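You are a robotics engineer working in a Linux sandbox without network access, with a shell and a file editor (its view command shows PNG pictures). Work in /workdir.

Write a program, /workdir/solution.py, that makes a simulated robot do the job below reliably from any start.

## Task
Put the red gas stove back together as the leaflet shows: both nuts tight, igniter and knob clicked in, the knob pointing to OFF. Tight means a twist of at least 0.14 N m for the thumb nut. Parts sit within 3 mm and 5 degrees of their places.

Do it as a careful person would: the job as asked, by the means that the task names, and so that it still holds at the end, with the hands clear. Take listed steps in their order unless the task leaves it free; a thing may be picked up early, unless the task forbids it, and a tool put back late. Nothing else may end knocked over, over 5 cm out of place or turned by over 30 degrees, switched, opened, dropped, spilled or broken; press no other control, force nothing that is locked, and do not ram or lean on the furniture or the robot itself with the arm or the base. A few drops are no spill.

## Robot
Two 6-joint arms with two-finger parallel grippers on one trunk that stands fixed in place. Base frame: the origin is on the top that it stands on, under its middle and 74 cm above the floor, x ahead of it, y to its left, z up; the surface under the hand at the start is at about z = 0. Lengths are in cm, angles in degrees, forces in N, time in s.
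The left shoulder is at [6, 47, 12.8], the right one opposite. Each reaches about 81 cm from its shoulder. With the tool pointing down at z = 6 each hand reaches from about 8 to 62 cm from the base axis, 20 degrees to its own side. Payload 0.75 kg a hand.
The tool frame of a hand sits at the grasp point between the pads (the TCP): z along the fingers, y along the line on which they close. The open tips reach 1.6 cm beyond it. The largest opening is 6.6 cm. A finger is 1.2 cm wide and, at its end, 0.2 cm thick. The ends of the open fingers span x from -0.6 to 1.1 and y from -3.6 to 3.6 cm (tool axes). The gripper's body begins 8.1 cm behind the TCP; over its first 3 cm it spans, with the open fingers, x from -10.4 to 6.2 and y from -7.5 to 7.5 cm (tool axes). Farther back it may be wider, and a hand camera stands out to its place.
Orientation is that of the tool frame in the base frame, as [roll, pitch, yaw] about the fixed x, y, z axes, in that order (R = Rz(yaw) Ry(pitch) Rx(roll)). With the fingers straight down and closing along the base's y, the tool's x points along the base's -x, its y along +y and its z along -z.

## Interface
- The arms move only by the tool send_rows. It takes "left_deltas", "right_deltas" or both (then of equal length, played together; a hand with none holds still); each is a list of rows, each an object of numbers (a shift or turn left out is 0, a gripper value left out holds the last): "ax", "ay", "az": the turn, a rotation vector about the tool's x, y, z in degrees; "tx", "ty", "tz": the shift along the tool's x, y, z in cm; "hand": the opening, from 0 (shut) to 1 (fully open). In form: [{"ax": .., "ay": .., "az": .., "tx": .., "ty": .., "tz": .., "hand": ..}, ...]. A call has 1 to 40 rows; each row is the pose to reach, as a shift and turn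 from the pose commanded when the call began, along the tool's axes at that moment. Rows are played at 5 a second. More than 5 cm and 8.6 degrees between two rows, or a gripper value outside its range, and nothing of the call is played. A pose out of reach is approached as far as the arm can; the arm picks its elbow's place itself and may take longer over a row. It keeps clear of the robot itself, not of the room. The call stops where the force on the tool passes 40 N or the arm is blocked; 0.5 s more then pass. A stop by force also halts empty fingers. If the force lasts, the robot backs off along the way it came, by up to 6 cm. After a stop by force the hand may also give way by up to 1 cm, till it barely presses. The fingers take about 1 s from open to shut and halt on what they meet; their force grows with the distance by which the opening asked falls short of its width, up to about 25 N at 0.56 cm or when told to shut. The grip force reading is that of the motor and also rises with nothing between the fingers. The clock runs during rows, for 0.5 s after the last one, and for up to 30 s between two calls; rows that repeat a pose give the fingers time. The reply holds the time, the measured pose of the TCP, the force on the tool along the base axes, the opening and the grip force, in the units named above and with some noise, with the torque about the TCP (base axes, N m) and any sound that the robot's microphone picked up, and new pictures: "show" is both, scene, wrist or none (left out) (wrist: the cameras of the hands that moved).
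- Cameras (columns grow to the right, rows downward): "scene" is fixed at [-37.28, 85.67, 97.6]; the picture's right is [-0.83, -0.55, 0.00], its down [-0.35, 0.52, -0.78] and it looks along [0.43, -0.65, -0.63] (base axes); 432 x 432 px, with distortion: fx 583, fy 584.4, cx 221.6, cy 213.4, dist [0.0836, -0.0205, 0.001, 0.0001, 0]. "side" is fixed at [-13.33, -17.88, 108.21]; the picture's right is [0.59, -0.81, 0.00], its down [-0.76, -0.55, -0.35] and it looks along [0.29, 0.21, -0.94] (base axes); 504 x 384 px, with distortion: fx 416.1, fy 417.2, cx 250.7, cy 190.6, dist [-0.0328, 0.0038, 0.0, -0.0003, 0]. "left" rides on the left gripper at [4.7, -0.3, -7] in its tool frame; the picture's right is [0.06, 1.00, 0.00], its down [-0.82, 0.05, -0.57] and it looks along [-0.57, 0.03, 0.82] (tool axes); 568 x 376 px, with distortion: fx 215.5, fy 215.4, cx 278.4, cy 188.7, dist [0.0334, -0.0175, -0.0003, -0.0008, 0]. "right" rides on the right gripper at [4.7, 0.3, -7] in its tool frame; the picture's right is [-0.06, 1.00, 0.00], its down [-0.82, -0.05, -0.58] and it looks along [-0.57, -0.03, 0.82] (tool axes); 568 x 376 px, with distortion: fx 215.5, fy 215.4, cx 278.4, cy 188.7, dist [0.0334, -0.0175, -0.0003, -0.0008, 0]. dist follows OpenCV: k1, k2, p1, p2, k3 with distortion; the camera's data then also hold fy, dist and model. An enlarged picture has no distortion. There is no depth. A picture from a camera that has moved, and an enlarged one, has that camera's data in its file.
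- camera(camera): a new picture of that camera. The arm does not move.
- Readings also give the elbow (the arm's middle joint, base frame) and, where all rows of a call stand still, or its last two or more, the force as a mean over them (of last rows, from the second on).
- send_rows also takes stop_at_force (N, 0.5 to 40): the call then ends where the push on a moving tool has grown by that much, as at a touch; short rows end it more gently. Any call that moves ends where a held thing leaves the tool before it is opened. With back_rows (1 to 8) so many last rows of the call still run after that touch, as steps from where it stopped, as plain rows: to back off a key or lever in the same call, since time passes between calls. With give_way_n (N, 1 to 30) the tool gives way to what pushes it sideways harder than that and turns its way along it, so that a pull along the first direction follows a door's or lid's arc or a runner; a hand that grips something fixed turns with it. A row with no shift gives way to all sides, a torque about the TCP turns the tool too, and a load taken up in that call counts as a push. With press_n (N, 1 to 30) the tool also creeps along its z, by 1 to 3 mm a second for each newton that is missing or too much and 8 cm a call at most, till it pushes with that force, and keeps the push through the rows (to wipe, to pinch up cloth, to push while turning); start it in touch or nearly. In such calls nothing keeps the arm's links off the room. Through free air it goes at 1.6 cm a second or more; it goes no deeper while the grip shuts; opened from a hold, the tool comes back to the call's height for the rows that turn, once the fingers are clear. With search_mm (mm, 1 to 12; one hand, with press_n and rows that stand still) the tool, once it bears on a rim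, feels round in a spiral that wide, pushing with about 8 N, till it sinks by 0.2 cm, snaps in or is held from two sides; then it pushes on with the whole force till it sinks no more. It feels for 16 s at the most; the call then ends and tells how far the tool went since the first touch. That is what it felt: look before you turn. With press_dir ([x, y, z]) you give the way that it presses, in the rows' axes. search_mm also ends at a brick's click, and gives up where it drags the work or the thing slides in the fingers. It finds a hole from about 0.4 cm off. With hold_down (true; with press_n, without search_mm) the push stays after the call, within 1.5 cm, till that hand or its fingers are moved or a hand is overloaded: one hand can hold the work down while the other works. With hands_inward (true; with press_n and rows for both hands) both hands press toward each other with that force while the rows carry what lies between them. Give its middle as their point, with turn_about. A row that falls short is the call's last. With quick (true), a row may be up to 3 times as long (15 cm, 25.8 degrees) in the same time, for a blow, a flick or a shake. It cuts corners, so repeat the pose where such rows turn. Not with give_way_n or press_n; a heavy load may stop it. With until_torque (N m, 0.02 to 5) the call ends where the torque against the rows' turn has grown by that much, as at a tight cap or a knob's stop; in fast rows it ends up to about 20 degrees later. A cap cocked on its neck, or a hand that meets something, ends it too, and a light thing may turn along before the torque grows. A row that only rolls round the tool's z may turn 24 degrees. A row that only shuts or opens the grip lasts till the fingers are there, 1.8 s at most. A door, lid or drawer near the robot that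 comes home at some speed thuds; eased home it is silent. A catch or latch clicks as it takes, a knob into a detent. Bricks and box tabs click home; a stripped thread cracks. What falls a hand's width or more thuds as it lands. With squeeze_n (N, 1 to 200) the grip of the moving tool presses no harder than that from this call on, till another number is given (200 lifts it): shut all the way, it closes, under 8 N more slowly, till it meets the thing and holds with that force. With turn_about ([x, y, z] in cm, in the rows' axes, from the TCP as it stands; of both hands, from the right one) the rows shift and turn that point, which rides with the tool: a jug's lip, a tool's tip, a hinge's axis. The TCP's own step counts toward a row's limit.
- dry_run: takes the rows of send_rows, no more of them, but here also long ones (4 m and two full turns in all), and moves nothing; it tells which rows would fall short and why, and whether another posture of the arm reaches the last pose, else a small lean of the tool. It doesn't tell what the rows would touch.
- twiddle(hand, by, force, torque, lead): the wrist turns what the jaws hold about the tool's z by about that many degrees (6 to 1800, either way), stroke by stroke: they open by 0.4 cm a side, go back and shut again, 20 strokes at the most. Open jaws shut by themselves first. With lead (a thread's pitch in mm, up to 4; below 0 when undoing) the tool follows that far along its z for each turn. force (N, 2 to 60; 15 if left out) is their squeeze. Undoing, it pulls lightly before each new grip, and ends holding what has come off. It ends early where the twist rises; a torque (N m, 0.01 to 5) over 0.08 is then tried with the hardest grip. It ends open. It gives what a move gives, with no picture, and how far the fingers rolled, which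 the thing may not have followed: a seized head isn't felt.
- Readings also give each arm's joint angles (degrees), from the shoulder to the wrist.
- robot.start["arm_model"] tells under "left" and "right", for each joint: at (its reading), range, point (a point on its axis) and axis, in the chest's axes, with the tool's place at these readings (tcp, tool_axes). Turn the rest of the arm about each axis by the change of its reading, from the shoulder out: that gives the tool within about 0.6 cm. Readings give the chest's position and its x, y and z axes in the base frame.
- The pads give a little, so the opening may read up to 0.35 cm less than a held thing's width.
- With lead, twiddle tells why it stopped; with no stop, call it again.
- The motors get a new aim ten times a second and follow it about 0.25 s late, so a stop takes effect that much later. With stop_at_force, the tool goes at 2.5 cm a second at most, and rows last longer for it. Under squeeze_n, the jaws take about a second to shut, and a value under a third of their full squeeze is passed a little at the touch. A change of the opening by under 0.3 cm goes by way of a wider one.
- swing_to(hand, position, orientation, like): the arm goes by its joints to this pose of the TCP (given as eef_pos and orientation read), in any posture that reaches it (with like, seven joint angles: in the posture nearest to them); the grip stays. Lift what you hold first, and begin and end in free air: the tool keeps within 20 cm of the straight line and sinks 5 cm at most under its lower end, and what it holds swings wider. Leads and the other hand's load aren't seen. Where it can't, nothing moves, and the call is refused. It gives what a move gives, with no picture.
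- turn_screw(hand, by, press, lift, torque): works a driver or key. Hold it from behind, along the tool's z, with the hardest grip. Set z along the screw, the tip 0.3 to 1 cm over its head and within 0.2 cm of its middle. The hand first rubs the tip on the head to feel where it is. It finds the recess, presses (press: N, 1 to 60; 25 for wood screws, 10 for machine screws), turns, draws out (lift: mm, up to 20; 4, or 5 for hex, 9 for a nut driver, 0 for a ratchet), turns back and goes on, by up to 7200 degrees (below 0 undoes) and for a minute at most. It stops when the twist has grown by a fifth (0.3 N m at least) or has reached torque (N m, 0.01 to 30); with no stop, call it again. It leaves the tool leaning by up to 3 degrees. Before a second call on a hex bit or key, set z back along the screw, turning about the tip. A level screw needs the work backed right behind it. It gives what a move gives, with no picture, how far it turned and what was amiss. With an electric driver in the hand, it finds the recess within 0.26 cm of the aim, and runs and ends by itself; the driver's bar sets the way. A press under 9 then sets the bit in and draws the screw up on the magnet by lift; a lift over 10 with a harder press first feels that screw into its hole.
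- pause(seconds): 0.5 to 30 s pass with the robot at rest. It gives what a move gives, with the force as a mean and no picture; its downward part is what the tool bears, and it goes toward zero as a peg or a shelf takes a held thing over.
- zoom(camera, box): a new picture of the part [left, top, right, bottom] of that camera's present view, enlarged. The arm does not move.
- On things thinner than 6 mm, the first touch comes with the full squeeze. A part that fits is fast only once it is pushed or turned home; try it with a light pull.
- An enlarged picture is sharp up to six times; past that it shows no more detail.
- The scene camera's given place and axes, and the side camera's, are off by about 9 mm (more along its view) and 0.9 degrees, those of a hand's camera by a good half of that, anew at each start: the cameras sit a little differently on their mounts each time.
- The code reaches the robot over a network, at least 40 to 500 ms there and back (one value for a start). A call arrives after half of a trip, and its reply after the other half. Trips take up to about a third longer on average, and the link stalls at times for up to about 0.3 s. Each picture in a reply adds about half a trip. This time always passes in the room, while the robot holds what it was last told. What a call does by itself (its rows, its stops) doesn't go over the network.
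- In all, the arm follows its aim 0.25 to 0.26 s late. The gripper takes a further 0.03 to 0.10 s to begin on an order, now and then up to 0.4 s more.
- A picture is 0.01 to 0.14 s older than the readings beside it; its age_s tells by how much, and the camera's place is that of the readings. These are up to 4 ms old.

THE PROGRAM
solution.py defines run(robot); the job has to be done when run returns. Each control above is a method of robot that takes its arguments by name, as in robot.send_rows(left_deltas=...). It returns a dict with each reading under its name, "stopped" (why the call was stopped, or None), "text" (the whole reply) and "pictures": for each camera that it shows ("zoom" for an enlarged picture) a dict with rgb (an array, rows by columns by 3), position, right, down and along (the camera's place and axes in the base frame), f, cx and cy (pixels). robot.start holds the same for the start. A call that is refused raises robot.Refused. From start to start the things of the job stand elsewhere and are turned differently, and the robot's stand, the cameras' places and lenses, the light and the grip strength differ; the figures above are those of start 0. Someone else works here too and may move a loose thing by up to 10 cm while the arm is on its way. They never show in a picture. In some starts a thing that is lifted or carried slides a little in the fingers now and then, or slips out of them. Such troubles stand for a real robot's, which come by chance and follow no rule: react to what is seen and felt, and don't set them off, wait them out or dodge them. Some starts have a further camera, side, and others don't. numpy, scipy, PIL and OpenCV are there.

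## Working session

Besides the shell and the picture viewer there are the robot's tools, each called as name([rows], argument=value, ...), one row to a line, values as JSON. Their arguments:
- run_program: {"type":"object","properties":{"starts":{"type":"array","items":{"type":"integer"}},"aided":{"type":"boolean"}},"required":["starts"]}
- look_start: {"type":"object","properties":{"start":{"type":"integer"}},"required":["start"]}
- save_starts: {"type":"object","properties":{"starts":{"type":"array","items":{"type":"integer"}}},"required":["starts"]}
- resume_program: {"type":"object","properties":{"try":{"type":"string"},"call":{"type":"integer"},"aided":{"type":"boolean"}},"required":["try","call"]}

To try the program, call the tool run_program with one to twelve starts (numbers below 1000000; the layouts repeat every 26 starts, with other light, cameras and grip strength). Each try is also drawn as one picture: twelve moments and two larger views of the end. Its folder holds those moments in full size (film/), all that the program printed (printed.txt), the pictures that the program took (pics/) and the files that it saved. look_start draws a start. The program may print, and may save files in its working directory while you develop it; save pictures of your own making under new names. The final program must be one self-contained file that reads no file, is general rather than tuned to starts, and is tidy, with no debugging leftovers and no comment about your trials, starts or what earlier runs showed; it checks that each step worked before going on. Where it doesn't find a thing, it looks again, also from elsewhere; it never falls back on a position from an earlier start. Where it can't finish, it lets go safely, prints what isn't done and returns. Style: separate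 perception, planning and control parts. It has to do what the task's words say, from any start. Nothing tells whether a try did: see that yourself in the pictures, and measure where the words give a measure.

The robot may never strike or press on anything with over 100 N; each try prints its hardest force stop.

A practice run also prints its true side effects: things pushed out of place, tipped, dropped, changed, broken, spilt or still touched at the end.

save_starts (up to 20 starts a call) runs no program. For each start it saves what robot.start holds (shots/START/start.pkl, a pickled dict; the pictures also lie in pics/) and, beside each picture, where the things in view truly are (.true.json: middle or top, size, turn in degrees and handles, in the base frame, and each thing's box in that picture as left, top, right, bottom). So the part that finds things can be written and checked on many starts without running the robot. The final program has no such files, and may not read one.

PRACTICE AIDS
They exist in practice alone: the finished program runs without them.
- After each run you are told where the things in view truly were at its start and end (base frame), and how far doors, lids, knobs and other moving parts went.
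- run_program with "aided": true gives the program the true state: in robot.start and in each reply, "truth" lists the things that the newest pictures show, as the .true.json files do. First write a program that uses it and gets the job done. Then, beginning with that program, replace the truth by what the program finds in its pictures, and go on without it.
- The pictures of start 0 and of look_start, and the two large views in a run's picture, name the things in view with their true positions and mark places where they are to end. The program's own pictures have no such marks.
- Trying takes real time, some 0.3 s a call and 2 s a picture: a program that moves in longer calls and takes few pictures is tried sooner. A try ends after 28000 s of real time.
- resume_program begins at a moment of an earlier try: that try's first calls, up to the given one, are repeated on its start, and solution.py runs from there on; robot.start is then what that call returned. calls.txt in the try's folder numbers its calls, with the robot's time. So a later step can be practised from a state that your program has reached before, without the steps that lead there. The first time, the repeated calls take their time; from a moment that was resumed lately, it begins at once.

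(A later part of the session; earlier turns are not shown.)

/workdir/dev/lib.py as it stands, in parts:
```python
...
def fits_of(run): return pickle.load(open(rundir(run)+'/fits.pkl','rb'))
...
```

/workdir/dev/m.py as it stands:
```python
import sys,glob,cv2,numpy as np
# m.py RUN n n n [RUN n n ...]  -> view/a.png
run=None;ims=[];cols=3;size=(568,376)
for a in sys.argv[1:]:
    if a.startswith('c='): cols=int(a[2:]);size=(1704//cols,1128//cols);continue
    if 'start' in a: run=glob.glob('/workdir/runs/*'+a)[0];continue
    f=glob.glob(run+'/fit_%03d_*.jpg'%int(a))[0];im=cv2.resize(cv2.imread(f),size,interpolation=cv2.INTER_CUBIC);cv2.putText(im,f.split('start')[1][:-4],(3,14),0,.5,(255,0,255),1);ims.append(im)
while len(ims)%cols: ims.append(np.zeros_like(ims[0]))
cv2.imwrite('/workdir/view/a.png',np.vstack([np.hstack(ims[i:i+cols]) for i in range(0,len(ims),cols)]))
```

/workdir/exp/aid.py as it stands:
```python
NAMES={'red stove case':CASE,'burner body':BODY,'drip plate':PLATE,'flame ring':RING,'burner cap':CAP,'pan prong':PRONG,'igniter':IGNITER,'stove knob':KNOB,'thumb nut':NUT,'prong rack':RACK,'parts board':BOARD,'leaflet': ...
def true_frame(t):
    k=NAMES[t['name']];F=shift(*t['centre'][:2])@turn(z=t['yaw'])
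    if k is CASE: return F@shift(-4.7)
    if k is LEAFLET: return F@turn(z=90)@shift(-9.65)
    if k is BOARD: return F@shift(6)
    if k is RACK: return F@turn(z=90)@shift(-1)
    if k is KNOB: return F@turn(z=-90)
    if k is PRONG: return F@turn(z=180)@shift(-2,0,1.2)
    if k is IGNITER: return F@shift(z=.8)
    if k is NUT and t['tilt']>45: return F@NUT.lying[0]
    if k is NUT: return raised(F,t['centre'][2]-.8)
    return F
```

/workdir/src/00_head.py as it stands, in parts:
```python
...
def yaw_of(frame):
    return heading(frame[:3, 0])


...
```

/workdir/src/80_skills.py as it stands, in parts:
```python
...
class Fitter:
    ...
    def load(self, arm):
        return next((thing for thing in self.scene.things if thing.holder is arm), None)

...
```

```bash
cd /workdir && cat src/60_plans.py
```

```text
# ======================================================================================
# Planning: grasps and ways
# ======================================================================================

# Poses for looking at a place: (distance short of it, height, lean, roll).
CALIBRATION_POSES = [(6, 20, 0, 0), (6, 19, 0, 75), (6, 19, 0, -75), (13, 15, 25, 0),
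                     (10, 24, 8, 0), (8, 21, 10, 45), (8, 21, 10, -45)]
# Rings of pictures round an arm's stand: (bearings, radius, height, lean).
PANS = [((-85, -45, -5, 35), 15, 33, 4), ((50, 20, -10, -40, -70, -100), 32, 24, 0)]
SEARCH_POSES = [((6, 20, 0, 0), (0, 22, 0, 90)), ((14, 26, 5, 0), (0, 22, 0, -90))]
NUT_STANCES = [(-4.7, 6, 0), (3, 4, 12)]  # straight down on it, and from the side
MOST_ATTEMPTS, MOST_MOVES, MOST_HUNTS, MOST_STROKES = 6, 10, 8, 48
PITCH = 0.1                   # of the studs
TIGHT = 0.16                  # N m
STROKE = 70                   # how far the hand turns a nut before it takes a new grip
STROKE_HEADINGS = (125, -55)  # of the hand in the stove's frame, so that a stroke passes the burner
NO_WAY = 50.0                 # costs from here on stand for what cannot be done
DETOUR = 6.0                  # the cost of a stop on the way
PECKS = [(0, 0), (0, 0), (1, 0), (-1, 0), (0, 1), (0, -1), (2, 0), (-2, 0)]


def outpost(arm, bearing, radius, height, lean=0.0, roll=0.0):
    """A pose of the hand at this bearing and distance from the arm's stand."""
    place = arm.chain.shoulder * (1, 1, 0) + radius * rotation(bearing * UP)[:, 0] + height * UP
    return hand_pose(place, bearing + roll, lean)


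def short_of(arm, place, back, height, lean=0.0, roll=0.0):
    """A pose of the hand so far short of a place, as seen from the arm's stand, and at that height."""
    offset = place - arm.chain.shoulder
    return outpost(arm, heading(offset), max(np.hypot(*offset[:2]) - back, 15), height, lean, roll)


def drawn_in(arm, tool, least_bend=18):
    """The pose itself, or the nearest one toward the shoulder that the arm reaches."""
    inward = pose(0.25 * unit((arm.chain.shoulder - tool[:3, 3]) * (1, 1, 0)))
    for _ in range(200):
        if arm.chain.solve(tool)[2] > least_bend:
            break
        tool = inward @ tool
    return tool


def clearance(tool, opening, obstacles):
    """The room round the hand in cm; its body counts with 1 cm less than its fingers, and 2 cm is plenty."""
    return min(least_gap(apply(tool, finger_points(opening)), obstacles, 2.0),
               least_gap(apply(tool, HAND_POINTS), obstacles, 3.0) - 1.0)


def backed_off(arm, tool, obstacles):
    """The pose itself, or the nearest one toward the shoulder that is in reach and has plenty of room."""
    tool = drawn_in(arm, tool)
    inward = pose(unit((arm.chain.shoulder - tool[:3, 3]) * (1, 1, 0)) + 0.3 * UP)
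    for _ in range(25):
        if clearance(tool, FULL_OPENING, obstacles) >= 2:
            break
        tool = inward @ tool
    return tool


def headroom(points, obstacles, room):
    """How far the points must rise to have that much room."""
    return next((height for height in np.arange(0, 9, 0.5) if least_gap(points + height * UP, obstacles, room) >= room), 9)


def plan_way(arm, goal, obstacles, load=None):
    """Joint readings that lead over the obstacles to the goal; load holds the points of a held thing."""
    outline = np.concatenate([finger_points(arm.opening), HAND_POINTS, *([] if load is None else [load])])
    chain = arm.chain

    def room(joints):
        """The gap to the known things, and the height over the table."""
        points = apply(chain.forward(joints + arm.offsets), outline)
        return least_gap(points, obstacles, 3.0), points[:, 2].min()

    def climb(tool, height, radius):
        rise = max(height - tool[2, 3], 0)
        steps = [arm.solve(drawn_in(arm, raised(tool, part))) for part in np.linspace(0, rise, int(rise / 3) + 2)[1:]]
        top = drawn_in(arm, raised(tool, rise))
        inward = (chain.shoulder - top[:3, 3]) * (1, 1, 0)
        if np.linalg.norm(inward) > radius:
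            steps.append(arm.solve(pose(inward - radius * unit(inward)) @ top))
        return [np.clip(step, chain.LOWEST + 2, chain.HIGHEST - 2) for step in steps]

    end = arm.solve(goal)
    ends = room(arm.joints), room(end)
    ways = [[end]] + [climb(arm.frame, height, radius) + climb(goal, height, radius)[::-1] + [end]
                      for height in (10, 15, 20, 25, 31) for radius in (np.inf, 33, 25)]
    best, best_slack = None, -np.inf
    for way in ways:
        steps = np.concatenate([np.linspace(a, b, int(np.abs(b - a).max() / 3) + 2)[1:]
                                for a, b in zip([arm.joints, *way], way)])
        places = np.array([apply(chain.forward(step + arm.offsets), TIPS) for step in steps])
        asides = [np.linalg.norm((places - apply(tool, TIPS))[:, :2], axis=1) for tool in (arm.frame, goal)]
        needed = np.minimum(*(np.multiply(gaps, 0.8) - 0.15 + 0.3 * aside[:, None] for gaps, aside in zip(ends, asides)))
        slack = ([room(step) for step in steps] - np.minimum(needed, (2.5, 7.0))).min()
        if slack > best_slack:
            best, best_slack = way, slack
        if slack >= 0:
            break
    if best_slack < -1.5:
        raise Trouble(f'no free way for the {arm.side} arm')
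    return best


@dataclass
class Move:
    """One arm takes a thing, seen as source, in this grip and brings it to the seat."""

    arm: object
    grip: Grip
    source: np.ndarray
    seat: Seat
    cost: float = 0.0


def slant(tool):
    """A cost for how far the hand leans, which it does best round the line on which it closes."""
    lean = 180 - tilt_of(tool)
    return (lean / 21) ** 2 + (tool[2, 1] / 0.15) ** 2 + 0.15 * (tool[2, 0] > 0.05) + NO_WAY * (lean > 57)


def strain(arm, tool):
    """A cost for the hand's slant, and for how near to its limits the arm is at this pose and just above it."""
    joints = arm.chain.solve(tool)
    room = min(arm.chain.room(joints), arm.chain.room(arm.chain.solve(raised(tool, 2.5))))
    return (slant(tool) + max(14 - room, 0) ** 2 / 40 + NO_WAY * (room < 2)
            + (joints[5] / 200) ** 2 + (joints[3] / 100) ** 2)


def crowding(arm, tool, opening, obstacles):
    """A cost for how near the hand is to the obstacles, and to the arm's stand, from which the robot keeps off."""
    room, fingers = clearance(tool, opening, obstacles), apply(tool, finger_points(opening))
    from_stand = np.linalg.norm((fingers[fingers[:, 2] < 11] - arm.chain.shoulder)[:, :2], axis=1).min(initial=99)
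    return (0.2 / room if room > 0.05 else NO_WAY - 10 * room) + 2 * max(12.5 - from_stand, 0) ** 2


def viewpoint(arm, scene, thing, back, height, lean, across=None):
    """The handiest pose, so far short of a thing and so high over it, for a free view of it.

    If across is given, the camera should look across that heading.
    """
    obstacles, others, skin, rated = scene.obstacles(), scene.obstacles(thing), thing.skin, []
    for azimuth in yaw_of(arm.frame) + np.arange(0, 360, 30):
        tool = hand_pose(thing.middle - back * rotation(azimuth * UP)[:, 0] + height * UP, azimuth, lean)
        if strain(arm, tool) < NO_WAY:
            rise = headroom(apply(tool, finger_points(FULL_OPENING)), obstacles, 2.0)
            tool = raised(tool, rise)
            eye = apply(tool, arm.mount[:3, 3])
            hidden = cast_rays(others, eye, unit(skin - eye))[0] < np.linalg.norm(skin - eye, axis=1) - 0.3
            along = 0 if across is None else np.cos(np.radians(azimuth - across))
            cost = (strain(arm, tool) + crowding(arm, tool, FULL_OPENING, obstacles)
                    + 0.3 * rise + 15 * hidden.mean() + 6 * along ** 2)
            rated.append((cost, tool))
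    return min(rated, key=itemgetter(0))[1] if rated else short_of(arm, thing.middle, back, thing.middle[2] + height, lean)


def best_turn(arm, options, grip, obstacles, limit=np.inf):
    """(cost, pose) of the best among these poses of a thing for the hand to be at it; no pose if all pass limit."""
    best = limit, None
    rated = [(strain(arm, option @ grip.tool), option) for option in options if slant(option @ grip.tool) < limit]
    for cost, option in sorted(rated, key=itemgetter(0)):
        if cost >= best[0]:
            break
        best = min(best, (cost + crowding(arm, option @ grip.tool, grip.gape, obstacles), option), key=itemgetter(0))
    return best


def tipped(kind, frame, grip):
    """A pose on the table, tipped as far as the thing drops back from if that makes the hand lean less."""
    tool = frame @ grip.tool
    angle = min(180 - tilt_of(tool) - 28, kind.slack)
    if angle <= 0 or abs(tool[2, 1]) > 0.2:
        return frame
    result = swung(frame, apply(frame, kind.middle), angle * unit(np.cross(UP, tool[:3, 2])))
    return raised(result, apply(frame, kind.skin)[:, 2].min() - apply(result, kind.skin)[:, 2].min())


def best_seating(arm, kind, seat, grip, obstacles, limit=np.inf):
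    """(cost, pose) of the best way to hold a thing in its seat; no pose if all pass limit."""
    if seat.thread:
        return best_screwing(arm, seat, grip, limit)
    options = [raised(seat.frame, grip.short) @ spin for spin in kind.turns]
    if seat.holder is None:
        options = [tipped(kind, option, grip) for option in options]
    return best_turn(arm, options, grip, obstacles, limit)


def best_screwing(arm, seat, grip, limit):
    """(cost, pose) of a nut from which the wrist can roll through a stroke; at full stretch it tilts a little."""
    best, foot = (limit, None), seat.frame[:3, 3]
    sideways = unit(np.cross(foot - arm.chain.shoulder, UP))
    for angle, tilt in itertools.product(STROKE_HEADINGS, (0, 2, 4, 6, 8)):
        option = swung(seat.frame @ turn(z=angle - yaw_of(grip.tool)), foot, tilt * sideways)
        cost = max(strain(arm, option @ grip.tool @ turn(z=roll)) for roll in (0, STROKE))
        cost += (DETOUR / 2 + tilt ** 2 / 30) * (tilt > 0) + NO_WAY * (tilt_of(grip.tool) < 175)
        best = min(best, (cost, option), key=itemgetter(0))
    return best


def plan_move(arms, kind, source, seat, obstacles, limit=NO_WAY):
    """The best way for one of the arms to bring a thing from source to the seat, or None if all pass limit."""
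    arms = [arm for arm in arms if all(level_distance(arm.chain.shoulder, end[:3, 3]) < 80 for end in (source, seat.frame))]
    sources, best = [source @ spin for spin in kind.turns], None
    rated = [(min(slant(frame @ grip.tool) for frame in sources), grip) for grip in kind.grips]
    for (least, grip), arm in itertools.product(sorted(rated, key=itemgetter(0)), arms):
        if least >= limit:
            break
        taking, taken = best_turn(arm, sources, grip, obstacles, limit)
        if taken is not None:
            seating, seated = best_seating(arm, kind, seat, grip, obstacles, limit - taking)
            if seated is not None:
                limit = taking + seating
                best = Move(arm, grip, taken, seat, limit)
    return best


def plan_route(arms, thing, seat, stops, obstacles):
    """The first move of the best route to the seat: straight there, or by a stop from which either arm takes it on."""
    best = plan_move(arms, thing.kind, thing.frame, seat, obstacles)
    least = best.cost if best else NO_WAY
    for stop in stops if least > DETOUR else ():
        second = plan_move(arms, thing.kind, stop.frame, seat, obstacles, least - DETOUR)
        first = second and plan_move(arms, thing.kind, thing.frame, stop, obstacles, least - DETOUR - second.cost)
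        if first:
            best, least = first, first.cost + second.cost + DETOUR
    return best


def free_places(scene, thing, arms, count):
    """Poses of free places on the table, some way apart, the handiest for all these arms first."""
    obstacles, rated, places = scene.obstacles(thing), [], []
    for place in itertools.product(np.arange(2, 54, 2.5), np.arange(-50, 51, 2.5)):
        reaches = [level_distance(arm.chain.shoulder, place) for arm in arms]
        if max(reaches) < 68 and min(reaches) > 22:
            column = [(*place, z) for z in (0.5, 2, 4, 8)]
            room = min(solid.gap(apply(inverse(frame), column)).min() for solids, frame in obstacles for solid in solids)
            room -= thing.kind.size / 2
            if room > 1.5:
                rated.append((max(max(reaches) - 54, 0) + 8 / room + 0.02 * level_distance(thing.middle, place), place))
    for _, place in sorted(rated):
        if all(distance(place, other) > 4.5 for other in places):
            places.append(place)
    return [shift(*place) for place in places[:count]]


def upright_stops(scene, thing, arms, spare_seats):
    """Yields the seats in which a thing can wait upright, those within reach of the nearest arm last."""
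    yield from spare_seats
    if thing.kind.stands:
        places = free_places(scene, thing, arms, 6) + free_places(scene, thing, [nearest(arms, thing.frame)], 2)
        yield from (Seat(None, place) for place in places)


def lying_stops(scene, thing, arms):
    """Yields places where a thing can be laid on its side, turned in several ways."""
    for place in free_places(scene, thing, [nearest(arms, thing.frame)], 1):
        for yaw, rest in itertools.product(range(0, 360, 45), thing.kind.lying):
            yield Seat(None, place @ turn(z=yaw) @ rest)


def plan_step(scene, arms, thing, seat, spare_seats):
    """The next move toward the seat. A fallen thing that cannot get there by one stop is first stood up."""
    obstacles = scene.obstacles(thing)
    move = plan_route(arms, thing, seat, upright_stops(scene, thing, arms, spare_seats), obstacles)
    if move is None and tilt_of(thing.frame) > 45:
        for stop in reversed([seat, *upright_stops(scene, thing, arms, spare_seats)]):
            move = move or plan_route(arms, thing, stop, lying_stops(scene, thing, arms), obstacles)
    return move


def is_fast(thing, seat):
    """Whether a thing that was put into a seat which locks it is still there."""
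    return ((seat.clicks or seat.thread) and thing.holder is seat.holder and tilt_of(thing.frame) < 10
            and level_distance(thing.frame[:3, 3], seat.frame[:3, 3]) < 0.4)


def nearest(arms, frame):
    return min(arms, key=lambda arm: distance(arm.chain.shoulder, frame[:3, 3]))


def best_pairing(scene, arms, things, seats):
    """(thing, seat) pairs such that as few things as possible need a stop on their way."""
    def cost(thing, seat):
        move = plan_move(arms, thing.kind, thing.frame, seat, scene.obstacles(thing), 2 * DETOUR)
        return move.cost if move else 2 * DETOUR

    pairings = [list(zip(order, seats)) for order in itertools.permutations(things)]
    return min(pairings, key=lambda pairs: sum(cost(*pair) for pair in pairs))
```

```bash
cd /workdir && cat src/30_edges.py; sed -n '/def brass_spot/,$p' src/35_find.py; cat dev/lib.py
```

```text
# ======================================================================================
# Perception: fitting a solid's edges to pictures
# ======================================================================================

class View:
    """A picture, the pose of its camera (x right, y down, z along), the fingers in it and the table's tone."""

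    def __init__(self, picture, frame=None, fingers=(), table=None):
        self.fingers, self.table, self.shares = list(fingers), table, None
        self.rgb = np.ascontiguousarray(picture['rgb'])
        self.smooth = cv2.GaussianBlur(self.rgb.astype(np.float32), (0, 0), 0.6)
        self.size = np.array(self.rgb.shape[1::-1])
        self.focal = np.array([picture['f'], picture.get('fy', picture['f'])], float)
        self.enlarged = self.focal[0] > 450
        self.centre = np.array([picture['cx'], picture['cy']], float)
        self.lens = np.asarray(picture.get('dist', np.zeros(5)), float)
        left, _, right = np.linalg.svd(np.c_[picture['right'], picture['down'], picture['along']])
        self.read_frame = pose(picture['position'], left @ right)
        self.frame = self.read_frame if frame is None else frame

    def carry(self, change):
        """Moves the camera and the fingers along with the things that they show."""
        self.frame, self.fingers = change @ self.frame, [(solids, change @ tool) for solids, tool in self.fingers]

    def distort(self, flat):
        k1, k2, p1, p2, k3 = self.lens
        x, y = flat[..., 0], flat[..., 1]
        square = np.minimum(x * x + y * y, 3.0)
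        gain = 1 + square * (k1 + square * (k2 + square * k3))
        return np.stack([x * gain + 2 * p1 * x * y + p2 * (square + 2 * x * x),
                         y * gain + 2 * p2 * x * y + p1 * (square + 2 * y * y)], -1)

    def project(self, points):
        local = apply(inverse(self.frame), points)
        flat = np.where(local[..., 2:] > 0.5, local[..., :2] / np.maximum(local[..., 2:], 0.5), 99.0)
        return self.distort(flat) * self.focal + self.centre

    def rays(self, pixels):
        wanted = (np.asarray(pixels, float) - self.centre) / self.focal
        flat = wanted.copy()
        for _ in range(6):
            flat += wanted - self.distort(flat)
        return unit(np.concatenate([flat, np.ones_like(flat[..., :1])], -1)) @ self.frame[:3, :3].T

    def on_plane(self, pixels, height):
        """Where the rays through these pixels meet the level plane at that height."""
        rays, eye = self.rays(pixels), self.frame[:3, 3]
        return eye + rays * ((height - eye[2]) / np.minimum(rays[..., 2:], -1e-3))

    def holds(self, pixels, margin=0.0):
        return ((pixels >= margin) & (pixels <= self.size - 1 - margin)).all(-1)

    def colours(self, pixels):
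        """Colours at a two-dimensional array of pixels."""
        return cv2.remap(self.smooth, pixels.astype(np.float32), None, cv2.INTER_CUBIC,
                         borderMode=cv2.BORDER_REPLICATE)


def tone(colours):
    """Brightness and two hues on a logarithmic scale, so that differences ignore exposure."""
    red, green, blue = np.moveaxis(np.log(np.maximum(colours, 0) + 20.0), -1, 0)
    return np.stack([(red + green + blue) / 3, red - green, green - blue], -1)


class Trace:
    """The visible edges of one body in one view, with the colour step expected across each."""

    def __init__(self, view, solids, frame, others, spacing=5.0):
        self.view = view
        eye = view.frame[:3, 3]
        local_eye = apply(inverse(frame), eye)
        scale = np.median([distance(solid.centre, local_eye) for solid in solids]) / view.focal[0]
        self.step = spacing * scale
        pieces = [piece for solid in solids if solid.traced for piece in solid.outline(local_eye, self.step)]
        sharp, tangents, points = (np.concatenate(column) for column in zip(*pieces))
        index = np.flatnonzero(view.holds(view.project(apply(frame, sharp)), 4))
        world = apply(frame, sharp[index])
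        pixels = view.project(world)
        along = unit(view.project(world + 0.01 * tangents[index] @ frame[:3, :3].T) - pixels)
        across = np.c_[-along[:, 1], along[:, 0]]
        rays = np.concatenate([unit(world - eye), view.rays(pixels + 1.3 * across),
                               view.rays(pixels - 1.3 * across)])
        depth, paint, normal, owner = (np.split(column, 3) for column in
                                       cast_rays([(solids, frame), *view.fingers, *others], eye, rays))
        keep = depth[0] > np.linalg.norm(world - eye, axis=1) - 0.06
        keep &= (owner[1] == 0) | (owner[2] == 0)
        keep &= (paint[1] != paint[2]) | (np.abs(normal[1] - normal[2])[:, 2] > 0.4)
        keep &= ~(np.isin(paint[1], DARK) & np.isin(paint[2], DARK))
        sides = [tone(PAINT_COLOURS[paint[n]] * (0.5 + 0.5 * np.clip(normal[n][:, 2:], 0, 1))) for n in (1, 2)]
        self.index = index[keep]
        self.points, self.tangents = points[self.index], tangents[self.index]
        self.expected = (sides[0] - sides[1])[keep]
        unknown = PAINT_NAMES.index('unknown')
        self.open_minded = ((paint[1] == unknown) | (paint[2] == unknown))[keep]

    def search(self, frame, reach):
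        """Looks across each edge for colour steps, and rates how well each fits the expected one."""
        world = apply(frame, self.points)
        self.anchor = self.view.project(world)
        along = unit(self.view.project(world + 0.01 * self.tangents @ frame[:3, :3].T) - self.anchor)
        self.across = np.c_[-along[:, 1], along[:, 0]]
        offsets = np.arange(-reach - 2.5, reach + 2.6, 0.5)
        line = self.anchor[:, None] + offsets[:, None] * self.across[:, None]
        profile = sum(self.view.colours(line + side * along[:, None]) for side in (-1.2, 0, 1.2)) / 3
        slope = np.linalg.norm(profile[:, 2:] - profile[:, :-2], axis=2)[:, 2:-2]
        before, peak, after = slope[:, :-2], slope[:, 1:-1], slope[:, 2:]
        tones = tone(profile)
        step = tones[:, 8:] - tones[:, :-8]
        expected = self.expected[:, None]
        share = (step[..., 1:] * expected[..., 1:]).sum(2) / ((expected[..., 1:] ** 2).sum(2) + 1e-3)
        hue_error = np.linalg.norm(step[..., 1:] - np.clip(share, 0.45, 1.8)[..., None] * expected[..., 1:], axis=2)
        hue_error /= 0.2 + 0.25 * np.linalg.norm(expected[..., 1:], axis=2) + 0.15 * np.abs(step[..., 0])
        light = step[..., 0] * np.sign(expected[..., 0])
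        light_error = np.maximum(0.6 * np.abs(expected[..., 0]) - 0.2 - light, 0) / 0.35
        likeness = np.where(self.open_minded[:, None], 0.7, np.exp(-hue_error ** 2 - light_error ** 2))
        strength = np.tanh(np.linalg.norm(step, axis=2) / 0.35) * np.tanh(np.maximum(peak - 2.5, 0) / 12)
        is_peak = (peak >= before) & (peak > after) & self.view.holds(line[:, 4:-4], 2)
        self.merit = np.where(is_peak, likeness * strength, 0)
        self.offsets = offsets[4:-4] + 0.25 * (before - after) / np.minimum(before - 2 * peak + after, -1e-6)

    def position(self, frame):
        return ((self.view.project(apply(frame, self.points)) - self.anchor) * self.across).sum(1)

    def match(self, frame, width):
        """For each point the offset to the likeliest step near it, and that step's weight."""
        gaps = self.offsets - self.position(frame)[:, None]
        weights = self.merit / (1 + (gaps / width) ** 2) ** 2
        rows, best = np.arange(len(gaps)), weights.argmax(1)
        return np.where(weights[rows, best] > 0, gaps[rows, best], 0), weights[rows, best]


@dataclass
class Fit:
    frame: np.ndarray
    support: float
    points: int
    information: np.ndarray
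    traces: list = field(default_factory=list)


def fit_pose(views, solids, start, spread, others=(), reach=8.0, pivot=np.eye(4)):
    """Moves a body from start till its edges lie on those in the views.

    spread is the doubt about start: shifts along and turns about the axes of the body's pivot frame.
    Support is the share of its visible edges that the pictures bear out.
    """
    prior = np.diag(1 / np.asarray(spread, float) ** 2)
    back = inverse(pivot)

    def placed(vector):
        return start @ pivot @ from_vector(vector) @ back

    state, information, traces = np.zeros(6), prior, []
    stages = [reach / 2 ** n for n in range(8) if reach / 2 ** n > 3.5] + [3.0, 2.0]
    for stage in stages:
        traces = [Trace(view, solids, placed(state), others) for view in views]
        traces = [trace for trace in traces if len(trace.points) > 3]
        if not traces:
            return Fit(start, 0.0, 0, prior)
        slopes = []
        for trace in traces:
            trace.search(placed(state), np.ceil(stage))
            slopes.append(np.stack([trace.position(placed(state + 0.01 * axis)) / 0.01 for axis in np.eye(6)], 1))
        slopes = np.concatenate(slopes)
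        for width in np.geomspace(stage, max(stage / 3, 0.8), 5):
            gaps, weights = map(np.concatenate, zip(*(trace.match(placed(state), width) for trace in traces)))
            weighted = slopes.T * weights
            information = weighted @ slopes + prior
            state = state + np.linalg.solve(information, weighted @ gaps - prior @ state)
    found = np.concatenate([trace.match(placed(state), 1.5)[1] for trace in traces]) > 0.15
    return Fit(placed(state), float(found.mean()), len(found), information, traces)


def brass_spot(view, point, radius):
    """The middle of the brass that shows round a point, in pixels."""
    middle, span = view.project(point), radius * view.focal[0] / distance(view.frame[:3, 3], point)
    pixels = pixel_grid((0, 0), view.size, 4)
    brass = paint_shares(view, pixels)[..., PAINT_NAMES.index('brass')] + 1e-6
    for reach in (1.6, 1.2, 1.0, 1.0):
        near = np.linalg.norm(pixels - middle, axis=2) < reach * span
        middle = np.average(pixels[near], 0, brass[near]) if near.any() else middle
    return middle


def grain(view, point, radius):
    """How parallel the lines round a point are, from 0 to 1, and their heading if they are level."""
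    middle, span = view.project(point), radius * view.focal[0] / distance(view.frame[:3, 3], point)
    pixels = pixel_grid(middle - span, middle + span, span / 15)
    down, right = np.gradient(view.colours(pixels)[..., :2].sum(2))
    slopes = (right + 1j * down)[np.linalg.norm(pixels - middle, axis=2) < span]
    mean = (np.abs(slopes) * np.exp(2j * np.angle(slopes))).sum() / (np.abs(slopes).sum() + 1e-6)
    along = np.array([-np.sin(np.angle(mean) / 2), np.cos(np.angle(mean) / 2)])
    first, last = view.on_plane([middle - along, middle + along], point[2])
    return abs(mean), heading(last - first)
import glob,sys,os
from u import *
for f in sorted(glob.glob('/workdir/src/*.py')): exec(compile(open(f).read(),f,'exec'),globals())
def draw(fit_or_traces,frame=None,scale=1):
    out=[]
    trs=fit_or_traces.traces if hasattr(fit_or_traces,'traces') else fit_or_traces
    frame=fit_or_traces.frame if frame is None else frame
    for t in trs:
        im=cv2.resize(t.view.rgb,None,fx=scale,fy=scale,interpolation=cv2.INTER_CUBIC) if scale!=1 else t.view.rgb.copy()
        uv=t.view.project(apply(frame,t.points));w=t.match(frame,1.5)[1] if hasattr(t,'merit') else np.ones(len(uv))
        for p,k in zip(uv,w):
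            cv2.circle(im,tuple(int(round(((c+.5)*scale-.5)*16)) for c in p),16 if scale>1 else 12,(0,255,0) if k>.15 else (255,0,255),-1,cv2.LINE_AA,4)
        out.append(im)
    return out
def rd(run,n):
    import json
    p=json.load(open(rundir(run)+f'/pics/{n}.json'));p={k:np.array(v) if isinstance(v,list) else v for k,v in p.items()};p['rgb']=cv2.imread(rundir(run)+f'/pics/{n}.png')[:,:,::-1].copy();return p
def tool_of(state,h): return pose(state[h+'_eef_pos'],Rotation.from_euler('xyz',state[h+'_orientation'],degrees=True).as_matrix())
def raw_points(solids,eye,step): return np.concatenate([p[2] for s in solids if s.traced for p in s.outline(eye,step)])
def measure(make,D,free,views,frames,others,spread=(3,3,3,6,6,6),rounds=(6,4,3,2),sig=None,verbose=True,group=None):
    """joint fit of dimensions (names in free) and one pose per view"""
    D=dict(D);D0=dict(D);frames=[f.copy() for f in frames];f0=[f.copy() for f in frames];n=len(free);sig=sig or {}
    for reach in rounds:
        S=make(D);N=n+6*len(views);H=np.zeros((N,N));g=np.zeros(N);trs=[];Js=[]
        Sp=[(make({**D,k:D[k]+1e-3}),make({**D,k:D[k]-1e-3})) for k in free]
        for i,v in enumerate(views):
            t=Trace(v,S,frames[i],others[i]);t.search(frames[i],reach);eye=apply(inverse(frames[i]),v.frame[:3,3]);base=raw_points(S,eye,t.step);J=np.zeros((len(t.points),N));P0=t.points
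            for j in range(n):
                for sg,s in zip((1,-1),Sp[j]):
                    q=raw_points(s,eye,t.step)
                    if len(q)==len(base) and np.abs(q-base).max()<.02:
                        t.points=q[t.index];J[:,j]=t.position(frames[i])/1e-3*sg;break
            t.points=P0
            for j in range(6): J[:,n+6*i+j]=t.position(frames[i]@from_vector(np.eye(6)[j]*.01))/.01
            trs.append(t);Js.append(J)
        x=np.zeros(N);pr=np.r_[[1/sig.get(k,.5)**2 for k in free],np.tile(1/np.array(spread,float)**2,len(views))]
        x0=np.r_[[D0[k]-D[k] for k in free],np.concatenate([to_vector(inverse(a)@b) for a,b in zip(frames,f0)])]
        for width in np.geomspace(reach,max(reach/3,.7),6):
            H=np.diag(pr);g=pr*(x0-x);res=[]
            for t,J in zip(trs,Js):
                gaps=t.offsets-(J@x)[:,None];w=t.merit/(1+(gaps/width)**2)**2;b=w.argmax(1);r=np.arange(len(b));w=w[r,b];gp=np.where(w>0,gaps[r,b],0)
                H=H+(J.T*w)@J;g=g+(J.T*w)@gp;res.append(gp[w>.15])
            x=x+np.linalg.solve(H,g)
        for j,k in enumerate(free): D[k]+=x[j]
        frames=[f@from_vector(x[n+6*i:n+6*i+6]) for i,f in enumerate(frames)]
    sd=np.sqrt(np.diag(np.linalg.inv(H)))
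    if verbose: print(' '.join(f'{k}={D[k]:.3f}({sd[j]:.3f})' for j,k in enumerate(free)),'| rms %.2f'%np.concatenate(res).std())
    S=make(D);fits=[fit_pose([v],S,f,spread,o,2) for v,f,o in zip(views,frames,others)]
    return D,fits
def measure2(make,D,free,views,frames,others,group=None,spread=(3,3,3,6,6,6),rounds=(6,4,3,2),sig=None):
    """like measure, but make(D,i) per view and poses shared by group (a common correction in the body's frame)"""
    D=dict(D);D0=dict(D);group=list(range(len(views))) if group is None else group;G=max(group)+1;f0=[f.copy() for f in frames];n=len(free);sig=sig or {};X=np.zeros((G,6))
    spread=np.broadcast_to(np.array(spread,float),(G,6))
    for reach in rounds:
        frames=[f@from_vector(X[g]) for f,g in zip(f0,group)];N=n+6*G;trs=[];Js=[]
        for i,v in enumerate(views):
            S=make(D,i);t=Trace(v,S,frames[i],others[i]);t.search(frames[i],reach);eye=apply(inverse(frames[i]),v.frame[:3,3]);base=raw_points(S,eye,t.step);J=np.zeros((len(t.points),N));P0=t.points
            for j,k in enumerate(free):
                for sg in (1,-1):
                    q=raw_points(make({**D,k:D[k]+sg*1e-3},i),eye,t.step)
                    if len(q)==len(base) and np.abs(q-base).max()<.02:
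                        t.points=q[t.index];J[:,j]=t.position(frames[i])/1e-3*sg;break
            t.points=P0
            for j in range(6): J[:,n+6*group[i]+j]=t.position(f0[i]@from_vector(X[group[i]]+np.eye(6)[j]*.01))/.01
            trs.append(t);Js.append(J)
        x=np.zeros(N);pr=np.r_[[1/sig.get(k,.5)**2 for k in free],1/spread.ravel()**2];x0=np.r_[[D0[k]-D[k] for k in free],-X.ravel()]
        for width in np.geomspace(reach,max(reach/3,.7),6):
            H=np.diag(pr);g=pr*(x0-x);res=[];sup=[]
            for t,J in zip(trs,Js):
                gaps=t.offsets-(J@x)[:,None];w=t.merit/(1+(gaps/width)**2)**2;b=w.argmax(1);r=np.arange(len(b));w=w[r,b];gp=np.where(w>0,gaps[r,b],0)
                H=H+(J.T*w)@J;g=g+(J.T*w)@gp;res.append(gp[w>.15]);sup.append((w>.15).mean())
            x=x+np.linalg.solve(H,g)
        for j,k in enumerate(free): D[k]+=x[j]
        X+=x[n:].reshape(G,6)
    sd=np.sqrt(np.diag(np.linalg.inv(H)));frames=[f@from_vector(X[g]) for f,g in zip(f0,group)]
    print(' '.join(f'{k}={D[k]:.3f}({sd[j]:.3f})' for j,k in enumerate(free)),'| rms %.2f'%np.concatenate(res).std(),np.round(sup,2))
    fits=[]
    for i,v in enumerate(views):
        t=Trace(v,make(D,i),frames[i],others[i]);t.search(frames[i],2);fits.append(Fit(frames[i],0,0,X[group[i]],[t]))
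    return D,fits
exec(open('/workdir/exp/aid.py').read());exec(open('/workdir/exp/layouts.py').read())
ST=pickle.load(open('/workdir/shots/8/start.pkl','rb'))
def chain_of(h): return Chain(ST['arm_model'][h],np.array(ST['chest position']))
def true_things(start): return [Thing(NAMES[t['name']],true_frame(t)) for t in LAYOUTS[start%26][0]]
def cal_views(d,tags=None,raw=False):
    s=int(d.split('start')[1]);L=pickle.load(open(d+'/log.pkl','rb'));T=true_things(s);stove=[t for t in T if t.kind is CASE][0].frame;C=pickle.load(open(d+'/cal.pkl','rb'));out=[]
    for p in pics(L):
        h=p['kind']
        if tags and p['tag'] not in tags: continue
        off,m,st=C[h];c=chain_of(h);fix=stove@inverse(pose(st[:3,3]*[1,1,0],rotation(yaw_of(st)*UP)));tool=fix@c.forward(c.solve(tool_of(p['state'],h))+off)
        v=View(p,tool@m)
        if raw: v=View(p);tool=tool_of(p['state'],h)
        v.hand=(finger_solids(p['state'][h+'_width']),tool);v.side=h;v.tag=p['tag'];out.append(v)
    return out,T
KINDS={k.name:k for k in NAMES.values()}
def fits_of(run): return pickle.load(open(rundir(run)+'/fits.pkl','rb'))
def view_of(e,scale=1,blur=0):
    rgb=e['rgb'];f=e['focal'];c=e['centre']
    if blur: rgb=cv2.GaussianBlur(rgb,(0,0),blur)
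    if scale!=1: rgb=cv2.resize(rgb,None,fx=1/scale,fy=1/scale,interpolation=cv2.INTER_AREA);f=f/scale;c=(c+.5)/scale-.5
    F=e['frame'];return View(dict(rgb=rgb,f=f[0],fy=f[1],cx=c[0],cy=c[1],dist=e['lens'],position=F[:3,3],right=F[:3,0],down=F[:3,1],along=F[:3,2]),F,[(finger_solids(o),T) for o,T in e['fingers']])
def parts_of(e):
    me=[t for t in e['things'] if t[2]][0];S=KINDS[me[0]].solids+[s.moved(inverse(me[1])@t[1]) for t in e['things'] if t[3] for s in KINDS[t[0]].solids]
    return S,[(KINDS[t[0]].solids,t[1]) for t in e['things'] if not t[2] and not t[3]]
def replay(run,side,first=0,last=10**9):
    """(call, start joints, commands, end joints, entry, synced) from the rows sent"""
    L=load(run);st=[e for e in L if e['r'].get('chest position') is not None][0]['r'];c=chain_of(side)
    for e in L[:0]: pass
    cmd=None;q=None;sync=False
    for i,e in enumerate(L):
        a,r=e['args'],e['r']
        if side+'_eef_pos' not in r: continue
        new=c.solve(tool_of(r,side));cmds=[]
        if e['name']=='swing_to' and a['hand']==side:
            cmd=pose(a['position'],Rotation.from_euler('xyz',a['orientation'],degrees=True).as_matrix());sync=True;cmds=[c.solve(cmd)]
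        elif e['name']=='send_rows' and side+'_deltas' in a:
            F=[cmd@from_vector([w[k] for k in ('tx','ty','tz','ax','ay','az')]) for w in a[side+'_deltas']];cmds=[c.solve(f) for f in F];cmd=F[-1]
            if r.get('stopped') or 'out of reach' in r['text']: sync=False;cmd=tool_of(r,side)
        if cmds and q is not None and first<=i+1<=last: yield i+1,q,np.array(cmds),new,e,sync
        if cmds or q is None: q=new
```

```bash
cd /workdir && awk '$1>=143 && $1<=153' runs/021_start181/dev.txt | cut -c1-330; sed -n '143,153p' runs/021_start181/calls.txt | cut -c1-300; cat src/70_arm.py
```

```text
 143   433   rivals nut 6 0.34(22,57,0.0,y-0,t0) 0.01(42,10,1.8,y-0,t0) 0.01(43,11,1.8,y-0,t0)
 147   452   read_nut 28 True tilt 0->0 moved [ 0.48 -0.54  0.14] turned 0 TRUE [-5.6  8.2  2.6] foot 1.8 yaw 150 tilt 0 (mine [-5.6  8.3  2.7] y-98 t0)
 147   452 reach_for nut right lean 24 cost 4.7 to table [0. 0.] t0
 148   459   fit 29 nut  0.85/60 [0.11 0.01 0.04|0.0 0.0 -0.0] z 1.97
 149   462   !! right stopped in row 10 (right hand): the force on the tool passed its limit at 45 N (the readings are from after the stop); the commanded pose is now the measured one stops so far: 1, the hardest at 45 N | stopped in row 10 (right hand): the force on the tool passed its limit at 45 N (the readings are from after
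 149   462 TROUBLE Bump the right hand has met something 
 149   462 EXC the right hand has met something
 149   462 empty_hand nut TRUE [-5.6  8.2  2.6] foot 1.8 yaw 150 tilt 0 (mine [-5.6  8.2  2.8] y97 t0)
 152   467   empty_hand False
 153   467 look_round nut
143 433.1 s send_rows
144 445.6 s send_rows
145 445.9 s zoom
146 452.4 s send_rows
147 452.7 s zoom
148 458.9 s send_rows
149 461.6 s send_rows
150 463.2 s send_rows
151 464.1 s swing_to
152 466.8 s send_rows
153 467.0 s camera


# ======================================================================================
# Control: one arm
# ======================================================================================

class Arm:
    """Moves one hand to true poses, allowing for its calibration and for the friction in its joints."""

    STIFFNESS = np.radians([43.0, 265.0, 227.0, 10.0, 37.0, 10.4])  # N m per degree
    ROW_SHIFT, ROW_TURN = 4.6, 8.0

    def __init__(self, robot, side):
        self.robot, self.side, self.sign = robot, side, 1 if side == 'left' else -1
        self.nominal, self.chain = (Chain(robot.start['arm_model'][side], np.array(robot.start['chest position']))
                                    for _ in range(2))
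        self.offsets = np.zeros(6)
        self.learnt = np.zeros((2, 6))
        self.sounds = []
        self.table = None
        self.note(robot.start)
        self.mount = inverse(self.read) @ View(robot.start['pictures'][side]).frame
        self.command = self.joints.copy()
        self.adrift = False  # whether the command is only roughly known

    def note(self, reply):
        axes = Rotation.from_euler('xyz', reply[self.side + '_orientation'], degrees=True).as_matrix()
        self.read = pose(reply[self.side + '_eef_pos'], axes)
        self.joints = self.nominal.solve(self.read)
        self.opening = reply[self.side + '_width']
        self.sounds += [line for line in reply['text'].splitlines() if line.startswith('heard')]
        self.reply = reply

    @property
    def frame(self):
        """The true pose of the tool."""
        return self.chain.forward(self.joints + self.offsets)

    def holds(self, grip):
        return abs(self.opening - grip.width) < min(0.27, 0.7 * grip.width)

    def rebase(self, change):
        """Shifts the arm's idea of where it stands, and turns it about the vertical."""
        self.chain.shoulder = apply(change, self.chain.shoulder)
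        self.offsets[0] += yaw_of(change)

    def solve(self, tool):
        """The joint readings at which the tool truly has this pose."""
        return self.chain.solve(tool) - self.offsets

    def slopes(self, point):
        return self.chain.slopes(self.joints + self.offsets, point)

    def error(self, goal, point):
        """Where a point of the tool is, less where it would be at the goal."""
        return apply(self.frame, point) - apply(goal, point)

    # ---- friction ----

    def lags(self, joints):
        """How far each joint comes to rest from its command, after moving up (row 0) or down (row 1)."""
        lean = np.sin(np.radians(joints[1]))
        return self.learnt + [[-0.15, 0.05 + 0.35 * lean, -0.1, -0.08, -0.25, -0.12],
                              [0.15, max(1.25 + 1.9 * lean, 0.2), 0.8, 0.08, 0.25, 0.12]]

    def aim(self, joints, motion):
        """The command that brings the joints here in the course of this motion."""
        up, down = self.lags(joints)
        share = np.clip(motion / 0.04, -1, 1)
        return joints - (up + down) / 2 - share * (up - down) / 2

    def learn(self, goal, motion):
        moved = np.flatnonzero(np.abs(motion) >= 0.04)
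        self.learnt[(motion[moved] < 0).astype(int), moved] += 0.25 * np.clip((self.joints - goal)[moved], -0.6, 0.6)
        self.learnt = np.clip(self.learnt, -1.5, 1.5)

    # ---- calls ----

    def rows_to(self, start, end):
        """Joint commands from start to end, as many as the limits of a row ask for."""
        for count in itertools.count(1):
            steps = np.linspace(start, end, count + 1)
            frames = [self.nominal.forward(step) for step in steps]
            moves = np.array([to_vector(inverse(a) @ b) for a, b in zip(frames, frames[1:])])
            if (np.linalg.norm(moves.reshape(-1, 2, 3), axis=2) <= (self.ROW_SHIFT, self.ROW_TURN)).all():
                return list(steps[1:])

    def call(self, control, **arguments):
        try:
            self.note(control(**arguments))
        except self.robot.Refused as refusal:
            raise Trouble(f'the {self.side} arm refuses: {refusal}') from refusal

    def play(self, moves, end, opening=None, **options):
        """Sends poses, given in the frame of the commanded one, as rows; end is the last one as a joint command."""
        rows = [dict(zip(('tx', 'ty', 'tz', 'ax', 'ay', 'az'), map(float, to_vector(move)))) for move in moves]
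        if opening is not None:
            rows = [dict(row, hand=float(np.clip(opening / FULL_OPENING, 0, 1))) for row in rows]
        self.call(self.robot.send_rows, **{self.side + '_deltas': rows}, **options)
        self.command, stop = end, self.reply['stopped'] or ''
        if stop or 'out of reach' in self.reply['text']:
            self.command, self.adrift = self.joints.copy(), True
        if 'force on the tool' in stop:
            raise Bump(f'the {self.side} hand has met something')
        if stop and 'torque grew' not in stop and ('held thing left' not in stop or opening is None):
            raise Trouble(stop.split(';')[0])

    def send(self, commands, **options):
        """Plays joint commands. After a stop, a swing on the spot first makes the command a known one again."""
        if self.adrift:
            with suppress(Trouble):
                self.swing(self.aim(self.joints, np.zeros(6)))
        steps = [step for a, b in zip([self.command, *commands], commands) for step in self.rows_to(a, b)]
        for first in range(0, len(steps), 40):
            back, part = inverse(self.nominal.forward(self.command)), steps[first:first + 40]
            self.play([back @ self.nominal.forward(step) for step in part], part[-1], **options)

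    def swing(self, joints):
        """Goes by the joints to an absolute command; rows count from there on."""
        tool = self.nominal.forward(joints)
        angles = Rotation.from_matrix(tool[:3, :3]).as_euler('xyz', degrees=True)
        self.call(self.robot.swing_to, hand=self.side, position=tool[:3, 3].tolist(), orientation=angles.tolist(),
                  like=[0, 0, 0, 90, 0, 90, 0])
        self.command, self.adrift = np.array(joints, float), bool(self.reply['stopped'])

    # ---- motions ----

    def follow(self, path, free=True, hold=1, **options):
        """Runs through joint readings, then eases the command so that nothing creeps on."""
        path = [self.joints, *path]
        commands = [self.aim(b, b - a) for a, b in zip(path, path[1:])]
        motion = path[-1] - path[-2]
        if len(path) > 2:
            commands.insert(0, self.aim(path[0], path[1] - path[0]))
        self.send(commands + commands[-1:] * hold + [self.aim(path[-1], 0 * motion)], **options)
        if free and not self.adrift:
            self.learn(path[-1], motion)

    def line(self, start, end, step):
        """Joint readings along a straight line, about step cm apart."""
        move = to_vector(inverse(start) @ end)
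        count = int(max(np.linalg.norm(move[:3]) / step, np.linalg.norm(move[3:]) / 7)) + 1
        return [self.solve(drawn_in(self, blend(start, end, n / count), 12)) for n in range(1, count + 1)]

    def move(self, goal, step=1.0, **options):
        self.follow(self.line(self.frame, goal, step), **options)

    def rise(self, height, step=0.6, **options):
        self.move(raised(self.frame, height), step, free=False, **options)

    def nudged(self, point, move, which):
        """Joint readings that shift a point of the tool as nearly by move as the chosen joints can."""
        result = self.joints.copy()
        result[which] += np.linalg.lstsq(self.slopes(point)[:len(move), which], move, rcond=None)[0]
        return result

    def settle(self, goal, point, within, heights, tries=5):
        """Corrects the pose till the point is that near its goal across, and between these heights over it.

        Small errors are taken out by the wrist alone, which sticks least.
        """
        for _ in range(tries):
            error = self.error(goal, point)
            aside, askew = np.hypot(*error[:2]), angle_between(goal, self.frame)
            if askew > 1.5 or aside > 0.35 or not heights[0] < error[2] < heights[1]:
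                self.follow([self.solve(goal)], hold=2)
            elif aside > within:
                self.follow([self.nudged(point, -error[:2], [3, 4])], hold=2)
            else:
                return

    def land(self, goal, point, within=0.05):
        """From just over the goal, lowers the point onto it by the shoulder alone, which drifts least."""
        for tries_left in range(5, -1, -1):
            error, slope = self.error(goal, point), self.slopes(point)[:, 1]
            miss = error[:2] - slope[:2] * error[2] / slope[2]
            if np.hypot(*miss) < within * (1.75 - 0.15 * tries_left) or not tries_left:
                break
            self.follow([self.nudged(point, -miss, [3, 4])], hold=2)
        drop = np.eye(6)[1] * (max(error[2], 0) + 0.12) / -slope[2]
        self.follow([self.joints + drop * share for share in (0.25, 0.5, 0.7, 0.87, 1)], free=False)

    def give(self, point):
        """The turn of each joint, in degrees, that one newton of downward push at this point takes."""
        return -self.slopes(point)[2] / 100 / np.radians(1) / self.STIFFNESS

    def sink(self, goal, point):
        """Lowers the point in gentle steps till it is at the goal's height or is held up; tells how high it is then."""
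        longest = np.clip(-8 * self.slopes(point)[2] @ self.give(point), 0.3, 0.7)
        height, stalls = self.error(goal, point)[2], 0
        while height > 0.04 and stalls < 2:
            step = min(height + 0.15, longest)
            self.move(raised(self.frame, -step), 0.25, free=False)
            before, height = height, self.error(goal, point)[2]
            stalls += before - height < 0.3 * step
        return height

    def press(self, force, point):
        """Bears down with about this force for a moment."""
        base, push = self.aim(self.joints, np.array([0, 1, 1, 0, 0, 0])), force * self.give(point)
        self.send([base + share * push for share in (0.3, 0.65, 1, 1, 1)] + [base])

    def set_fingers(self, opening):
        self.play([np.eye(4)] * 2, self.command, opening)

    def roll(self, angle, opening, **options):
        """Sets the fingers, then rolls the wrist alone; tells whether the twist has stopped it."""
        moves = [turn(z=angle * share / 3) for share in (0, 1, 2, 3, 3)]
        self.play(moves, self.command + angle * np.eye(6)[5], opening, **options)
        return 'torque grew' in (self.reply['stopped'] or '')

    # ---- camera ----

    def view(self, picture, joints=None, opening=None):
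        """A picture as a view, taken here and now or else at these readings."""
        tool = self.frame if joints is None else self.chain.forward(joints + self.offsets)
        return View(picture, tool @ self.mount, [(finger_solids(opening or self.opening), tool)], self.table)

    def look(self):
        """The picture that came with the last move, else a new one."""
        if self.side not in (self.reply.get('pictures') or ()):
            self.reply = dict(self.reply, pictures=self.robot.camera(camera=self.side)['pictures'])
        return self.view(self.reply['pictures'][self.side])

    def zoom(self, points):
        """An enlarged view of these points and their surroundings."""
        whole = self.view(self.robot.start['pictures'][self.side])
        pixels = np.clip(whole.project(points), 0, whole.size)
        low, high = pixels.min(0), pixels.max(0)
        share = np.clip(((high - low + 30) / whole.size).max() * 1.15, 1 / 4.5, 1)
        if share > 0.7:
            return self.look()
        half = share * whole.size / 2
        middle = np.clip((low + high) / 2, half, whole.size - half)
        window = [int(value) for value in np.r_[middle - half, middle + half]]
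        return self.view(self.robot.zoom(camera=self.side, box=window)['pictures']['zoom'])
```

```bash
cd /workdir && cat > dev/t1.py <<'E'
from lib import *
L=load('021_start181')
for i in (146,147,148):
    e=L[i];r=e['r']
    print(i+1,e['name'],r.get('right_eef_pos'),r.get('right_orientation'),r.get('right_ft_force'),r.get('right_joint angles'))
    if e['name']=='send_rows':
        for w in e['args']['right_deltas'][:14]: print('   ',{k:round(v,1) for k,v in w.items()})
F=fits_of('021_start181')
e=[e for e in F if e['n']==29][0]
for t in e['things']: print(t[0],t[1][:3,3].round(1),round(yaw_of(t[1])))
print(e['stove'].round(2))
E
cd dev && python3 t1.py; cd ..; python3 dev/m.py 021_start181 27 29 c=3
```

```text
147 zoom None None None None
148 send_rows [31.29, -3.64, 9.63] [179.1, 23.9, 12.9] [3.1, 4.8, 0.0] [54.0, 47.8, 0.0, 43.3, 15.4, 107.2, -137.0]
    {'tx': -0.4, 'ty': -0.1, 'tz': 0.5, 'ax': -2.8, 'ay': -1.9, 'az': -6.6, 'hand': 0.5}
    {'tx': -0.8, 'ty': -0.2, 'tz': 0.9, 'ax': -5.4, 'ay': -4.1, 'az': -13.2, 'hand': 0.5}
    {'tx': -1.2, 'ty': -0.1, 'tz': 1.4, 'ax': -7.8, 'ay': -6.6, 'az': -19.9, 'hand': 0.5}
    {'tx': -1.5, 'ty': -0.0, 'tz': 1.8, 'ax': -10.0, 'ay': -9.3, 'az': -26.7, 'hand': 0.5}
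    {'tx': -1.9, 'ty': 0.1, 'tz': 2.2, 'ax': -12.0, 'ay': -12.3, 'az': -33.5, 'hand': 0.5}
    {'tx': -1.9, 'ty': 0.1, 'tz': 2.2, 'ax': -12.0, 'ay': -12.3, 'az': -33.5, 'hand': 0.5}
    {'tx': -1.9, 'ty': 0.1, 'tz': 0.9, 'ax': -10.9, 'ay': -11.3, 'az': -33.1, 'hand': 0.5}
149 send_rows [31.25, -3.63, 7.82] [-179.8, 23.0, 12.6] [-7.4, -9.1, -2.7] [53.8, 46.6, 0.0, 48.9, 15.4, 101.6, -138.0]
    {'tx': 0.7, 'ty': 0.2, 'tz': 1.7, 'ax': -1.3, 'ay': -1.3, 'az': 0.3}
    {'tx': 1.0, 'ty': 0.3, 'tz': 2.4, 'ax': -1.3, 'ay': -1.3, 'az': 0.3}
    {'tx': 1.3, 'ty': 0.3, 'tz': 3.0, 'ax': -1.3, 'ay': -1.3, 'az': 0.3}
    {'tx': 1.5, 'ty': 0.3, 'tz': 3.7, 'ax': -1.3, 'ay': -1.3, 'az': 0.3}
    {'tx': 1.8, 'ty': 0.3, 'tz': 4.4, 'ax': -1.3, 'ay': -1.3, 'az': 0.3}
    {'tx': 2.1, 'ty': 0.3, 'tz': 5.0, 'ax': -1.2, 'ay': -1.3, 'az': 0.3}
    {'tx': 2.4, 'ty': 0.3, 'tz': 5.7, 'ax': -1.2, 'ay': -1.3, 'az': 0.3}
    {'tx': 2.7, 'ty': 0.3, 'tz': 6.4, 'ax': -1.2, 'ay': -1.3, 'az': 0.3}
    {'tx': 3.0, 'ty': 0.3, 'tz': 7.0, 'ax': -1.2, 'ay': -1.3, 'az': 0.2}
    {'tx': 3.0, 'ty': 0.3, 'tz': 7.0, 'ax': -1.2, 'ay': -1.3, 'az': 0.2}
    {'tx': 2.5, 'ty': -0.0, 'tz': 5.4, 'ax': 0.0, 'ay': 0.0, 'az': -0.0}
stove [38.8  3.1 -0. ] 98
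leaflet [53.5 10.7  0. ] -2
drip plate [35.1 39.3  0. ] 17
prong rack [ 44.6 -24.9   0. ] 26
pan prong [ 47.3 -30.3   1.2] 26
pan prong [ 45.5 -26.7   1.2] 26
pan prong [ 43.7 -23.1   1.2] 26
pan prong [ 42.  -19.5   1.2] 26
parts board [ 30.4 -26.3   0. ] -78
igniter [ 30.4 -26.3   0.8] -78
burner body [14.9  1.7  0. ] 161
flame ring [21.9 60.5  0. ] 0
burner cap [ 12.2 -14.4   0. ] 0
stove knob [ 13.8 -31.5   0. ] 125
thumb nut [31.4 -3.6  1.9] -165
thumb nut [21.7 56.9  0. ] 0
[[-0.14 -0.99  0.   38.25]
 [ 0.99 -0.14  0.    2.95]
 [ 0.    0.    1.    0.  ]
 [ 0.    0.    0.    1.  ]]
```

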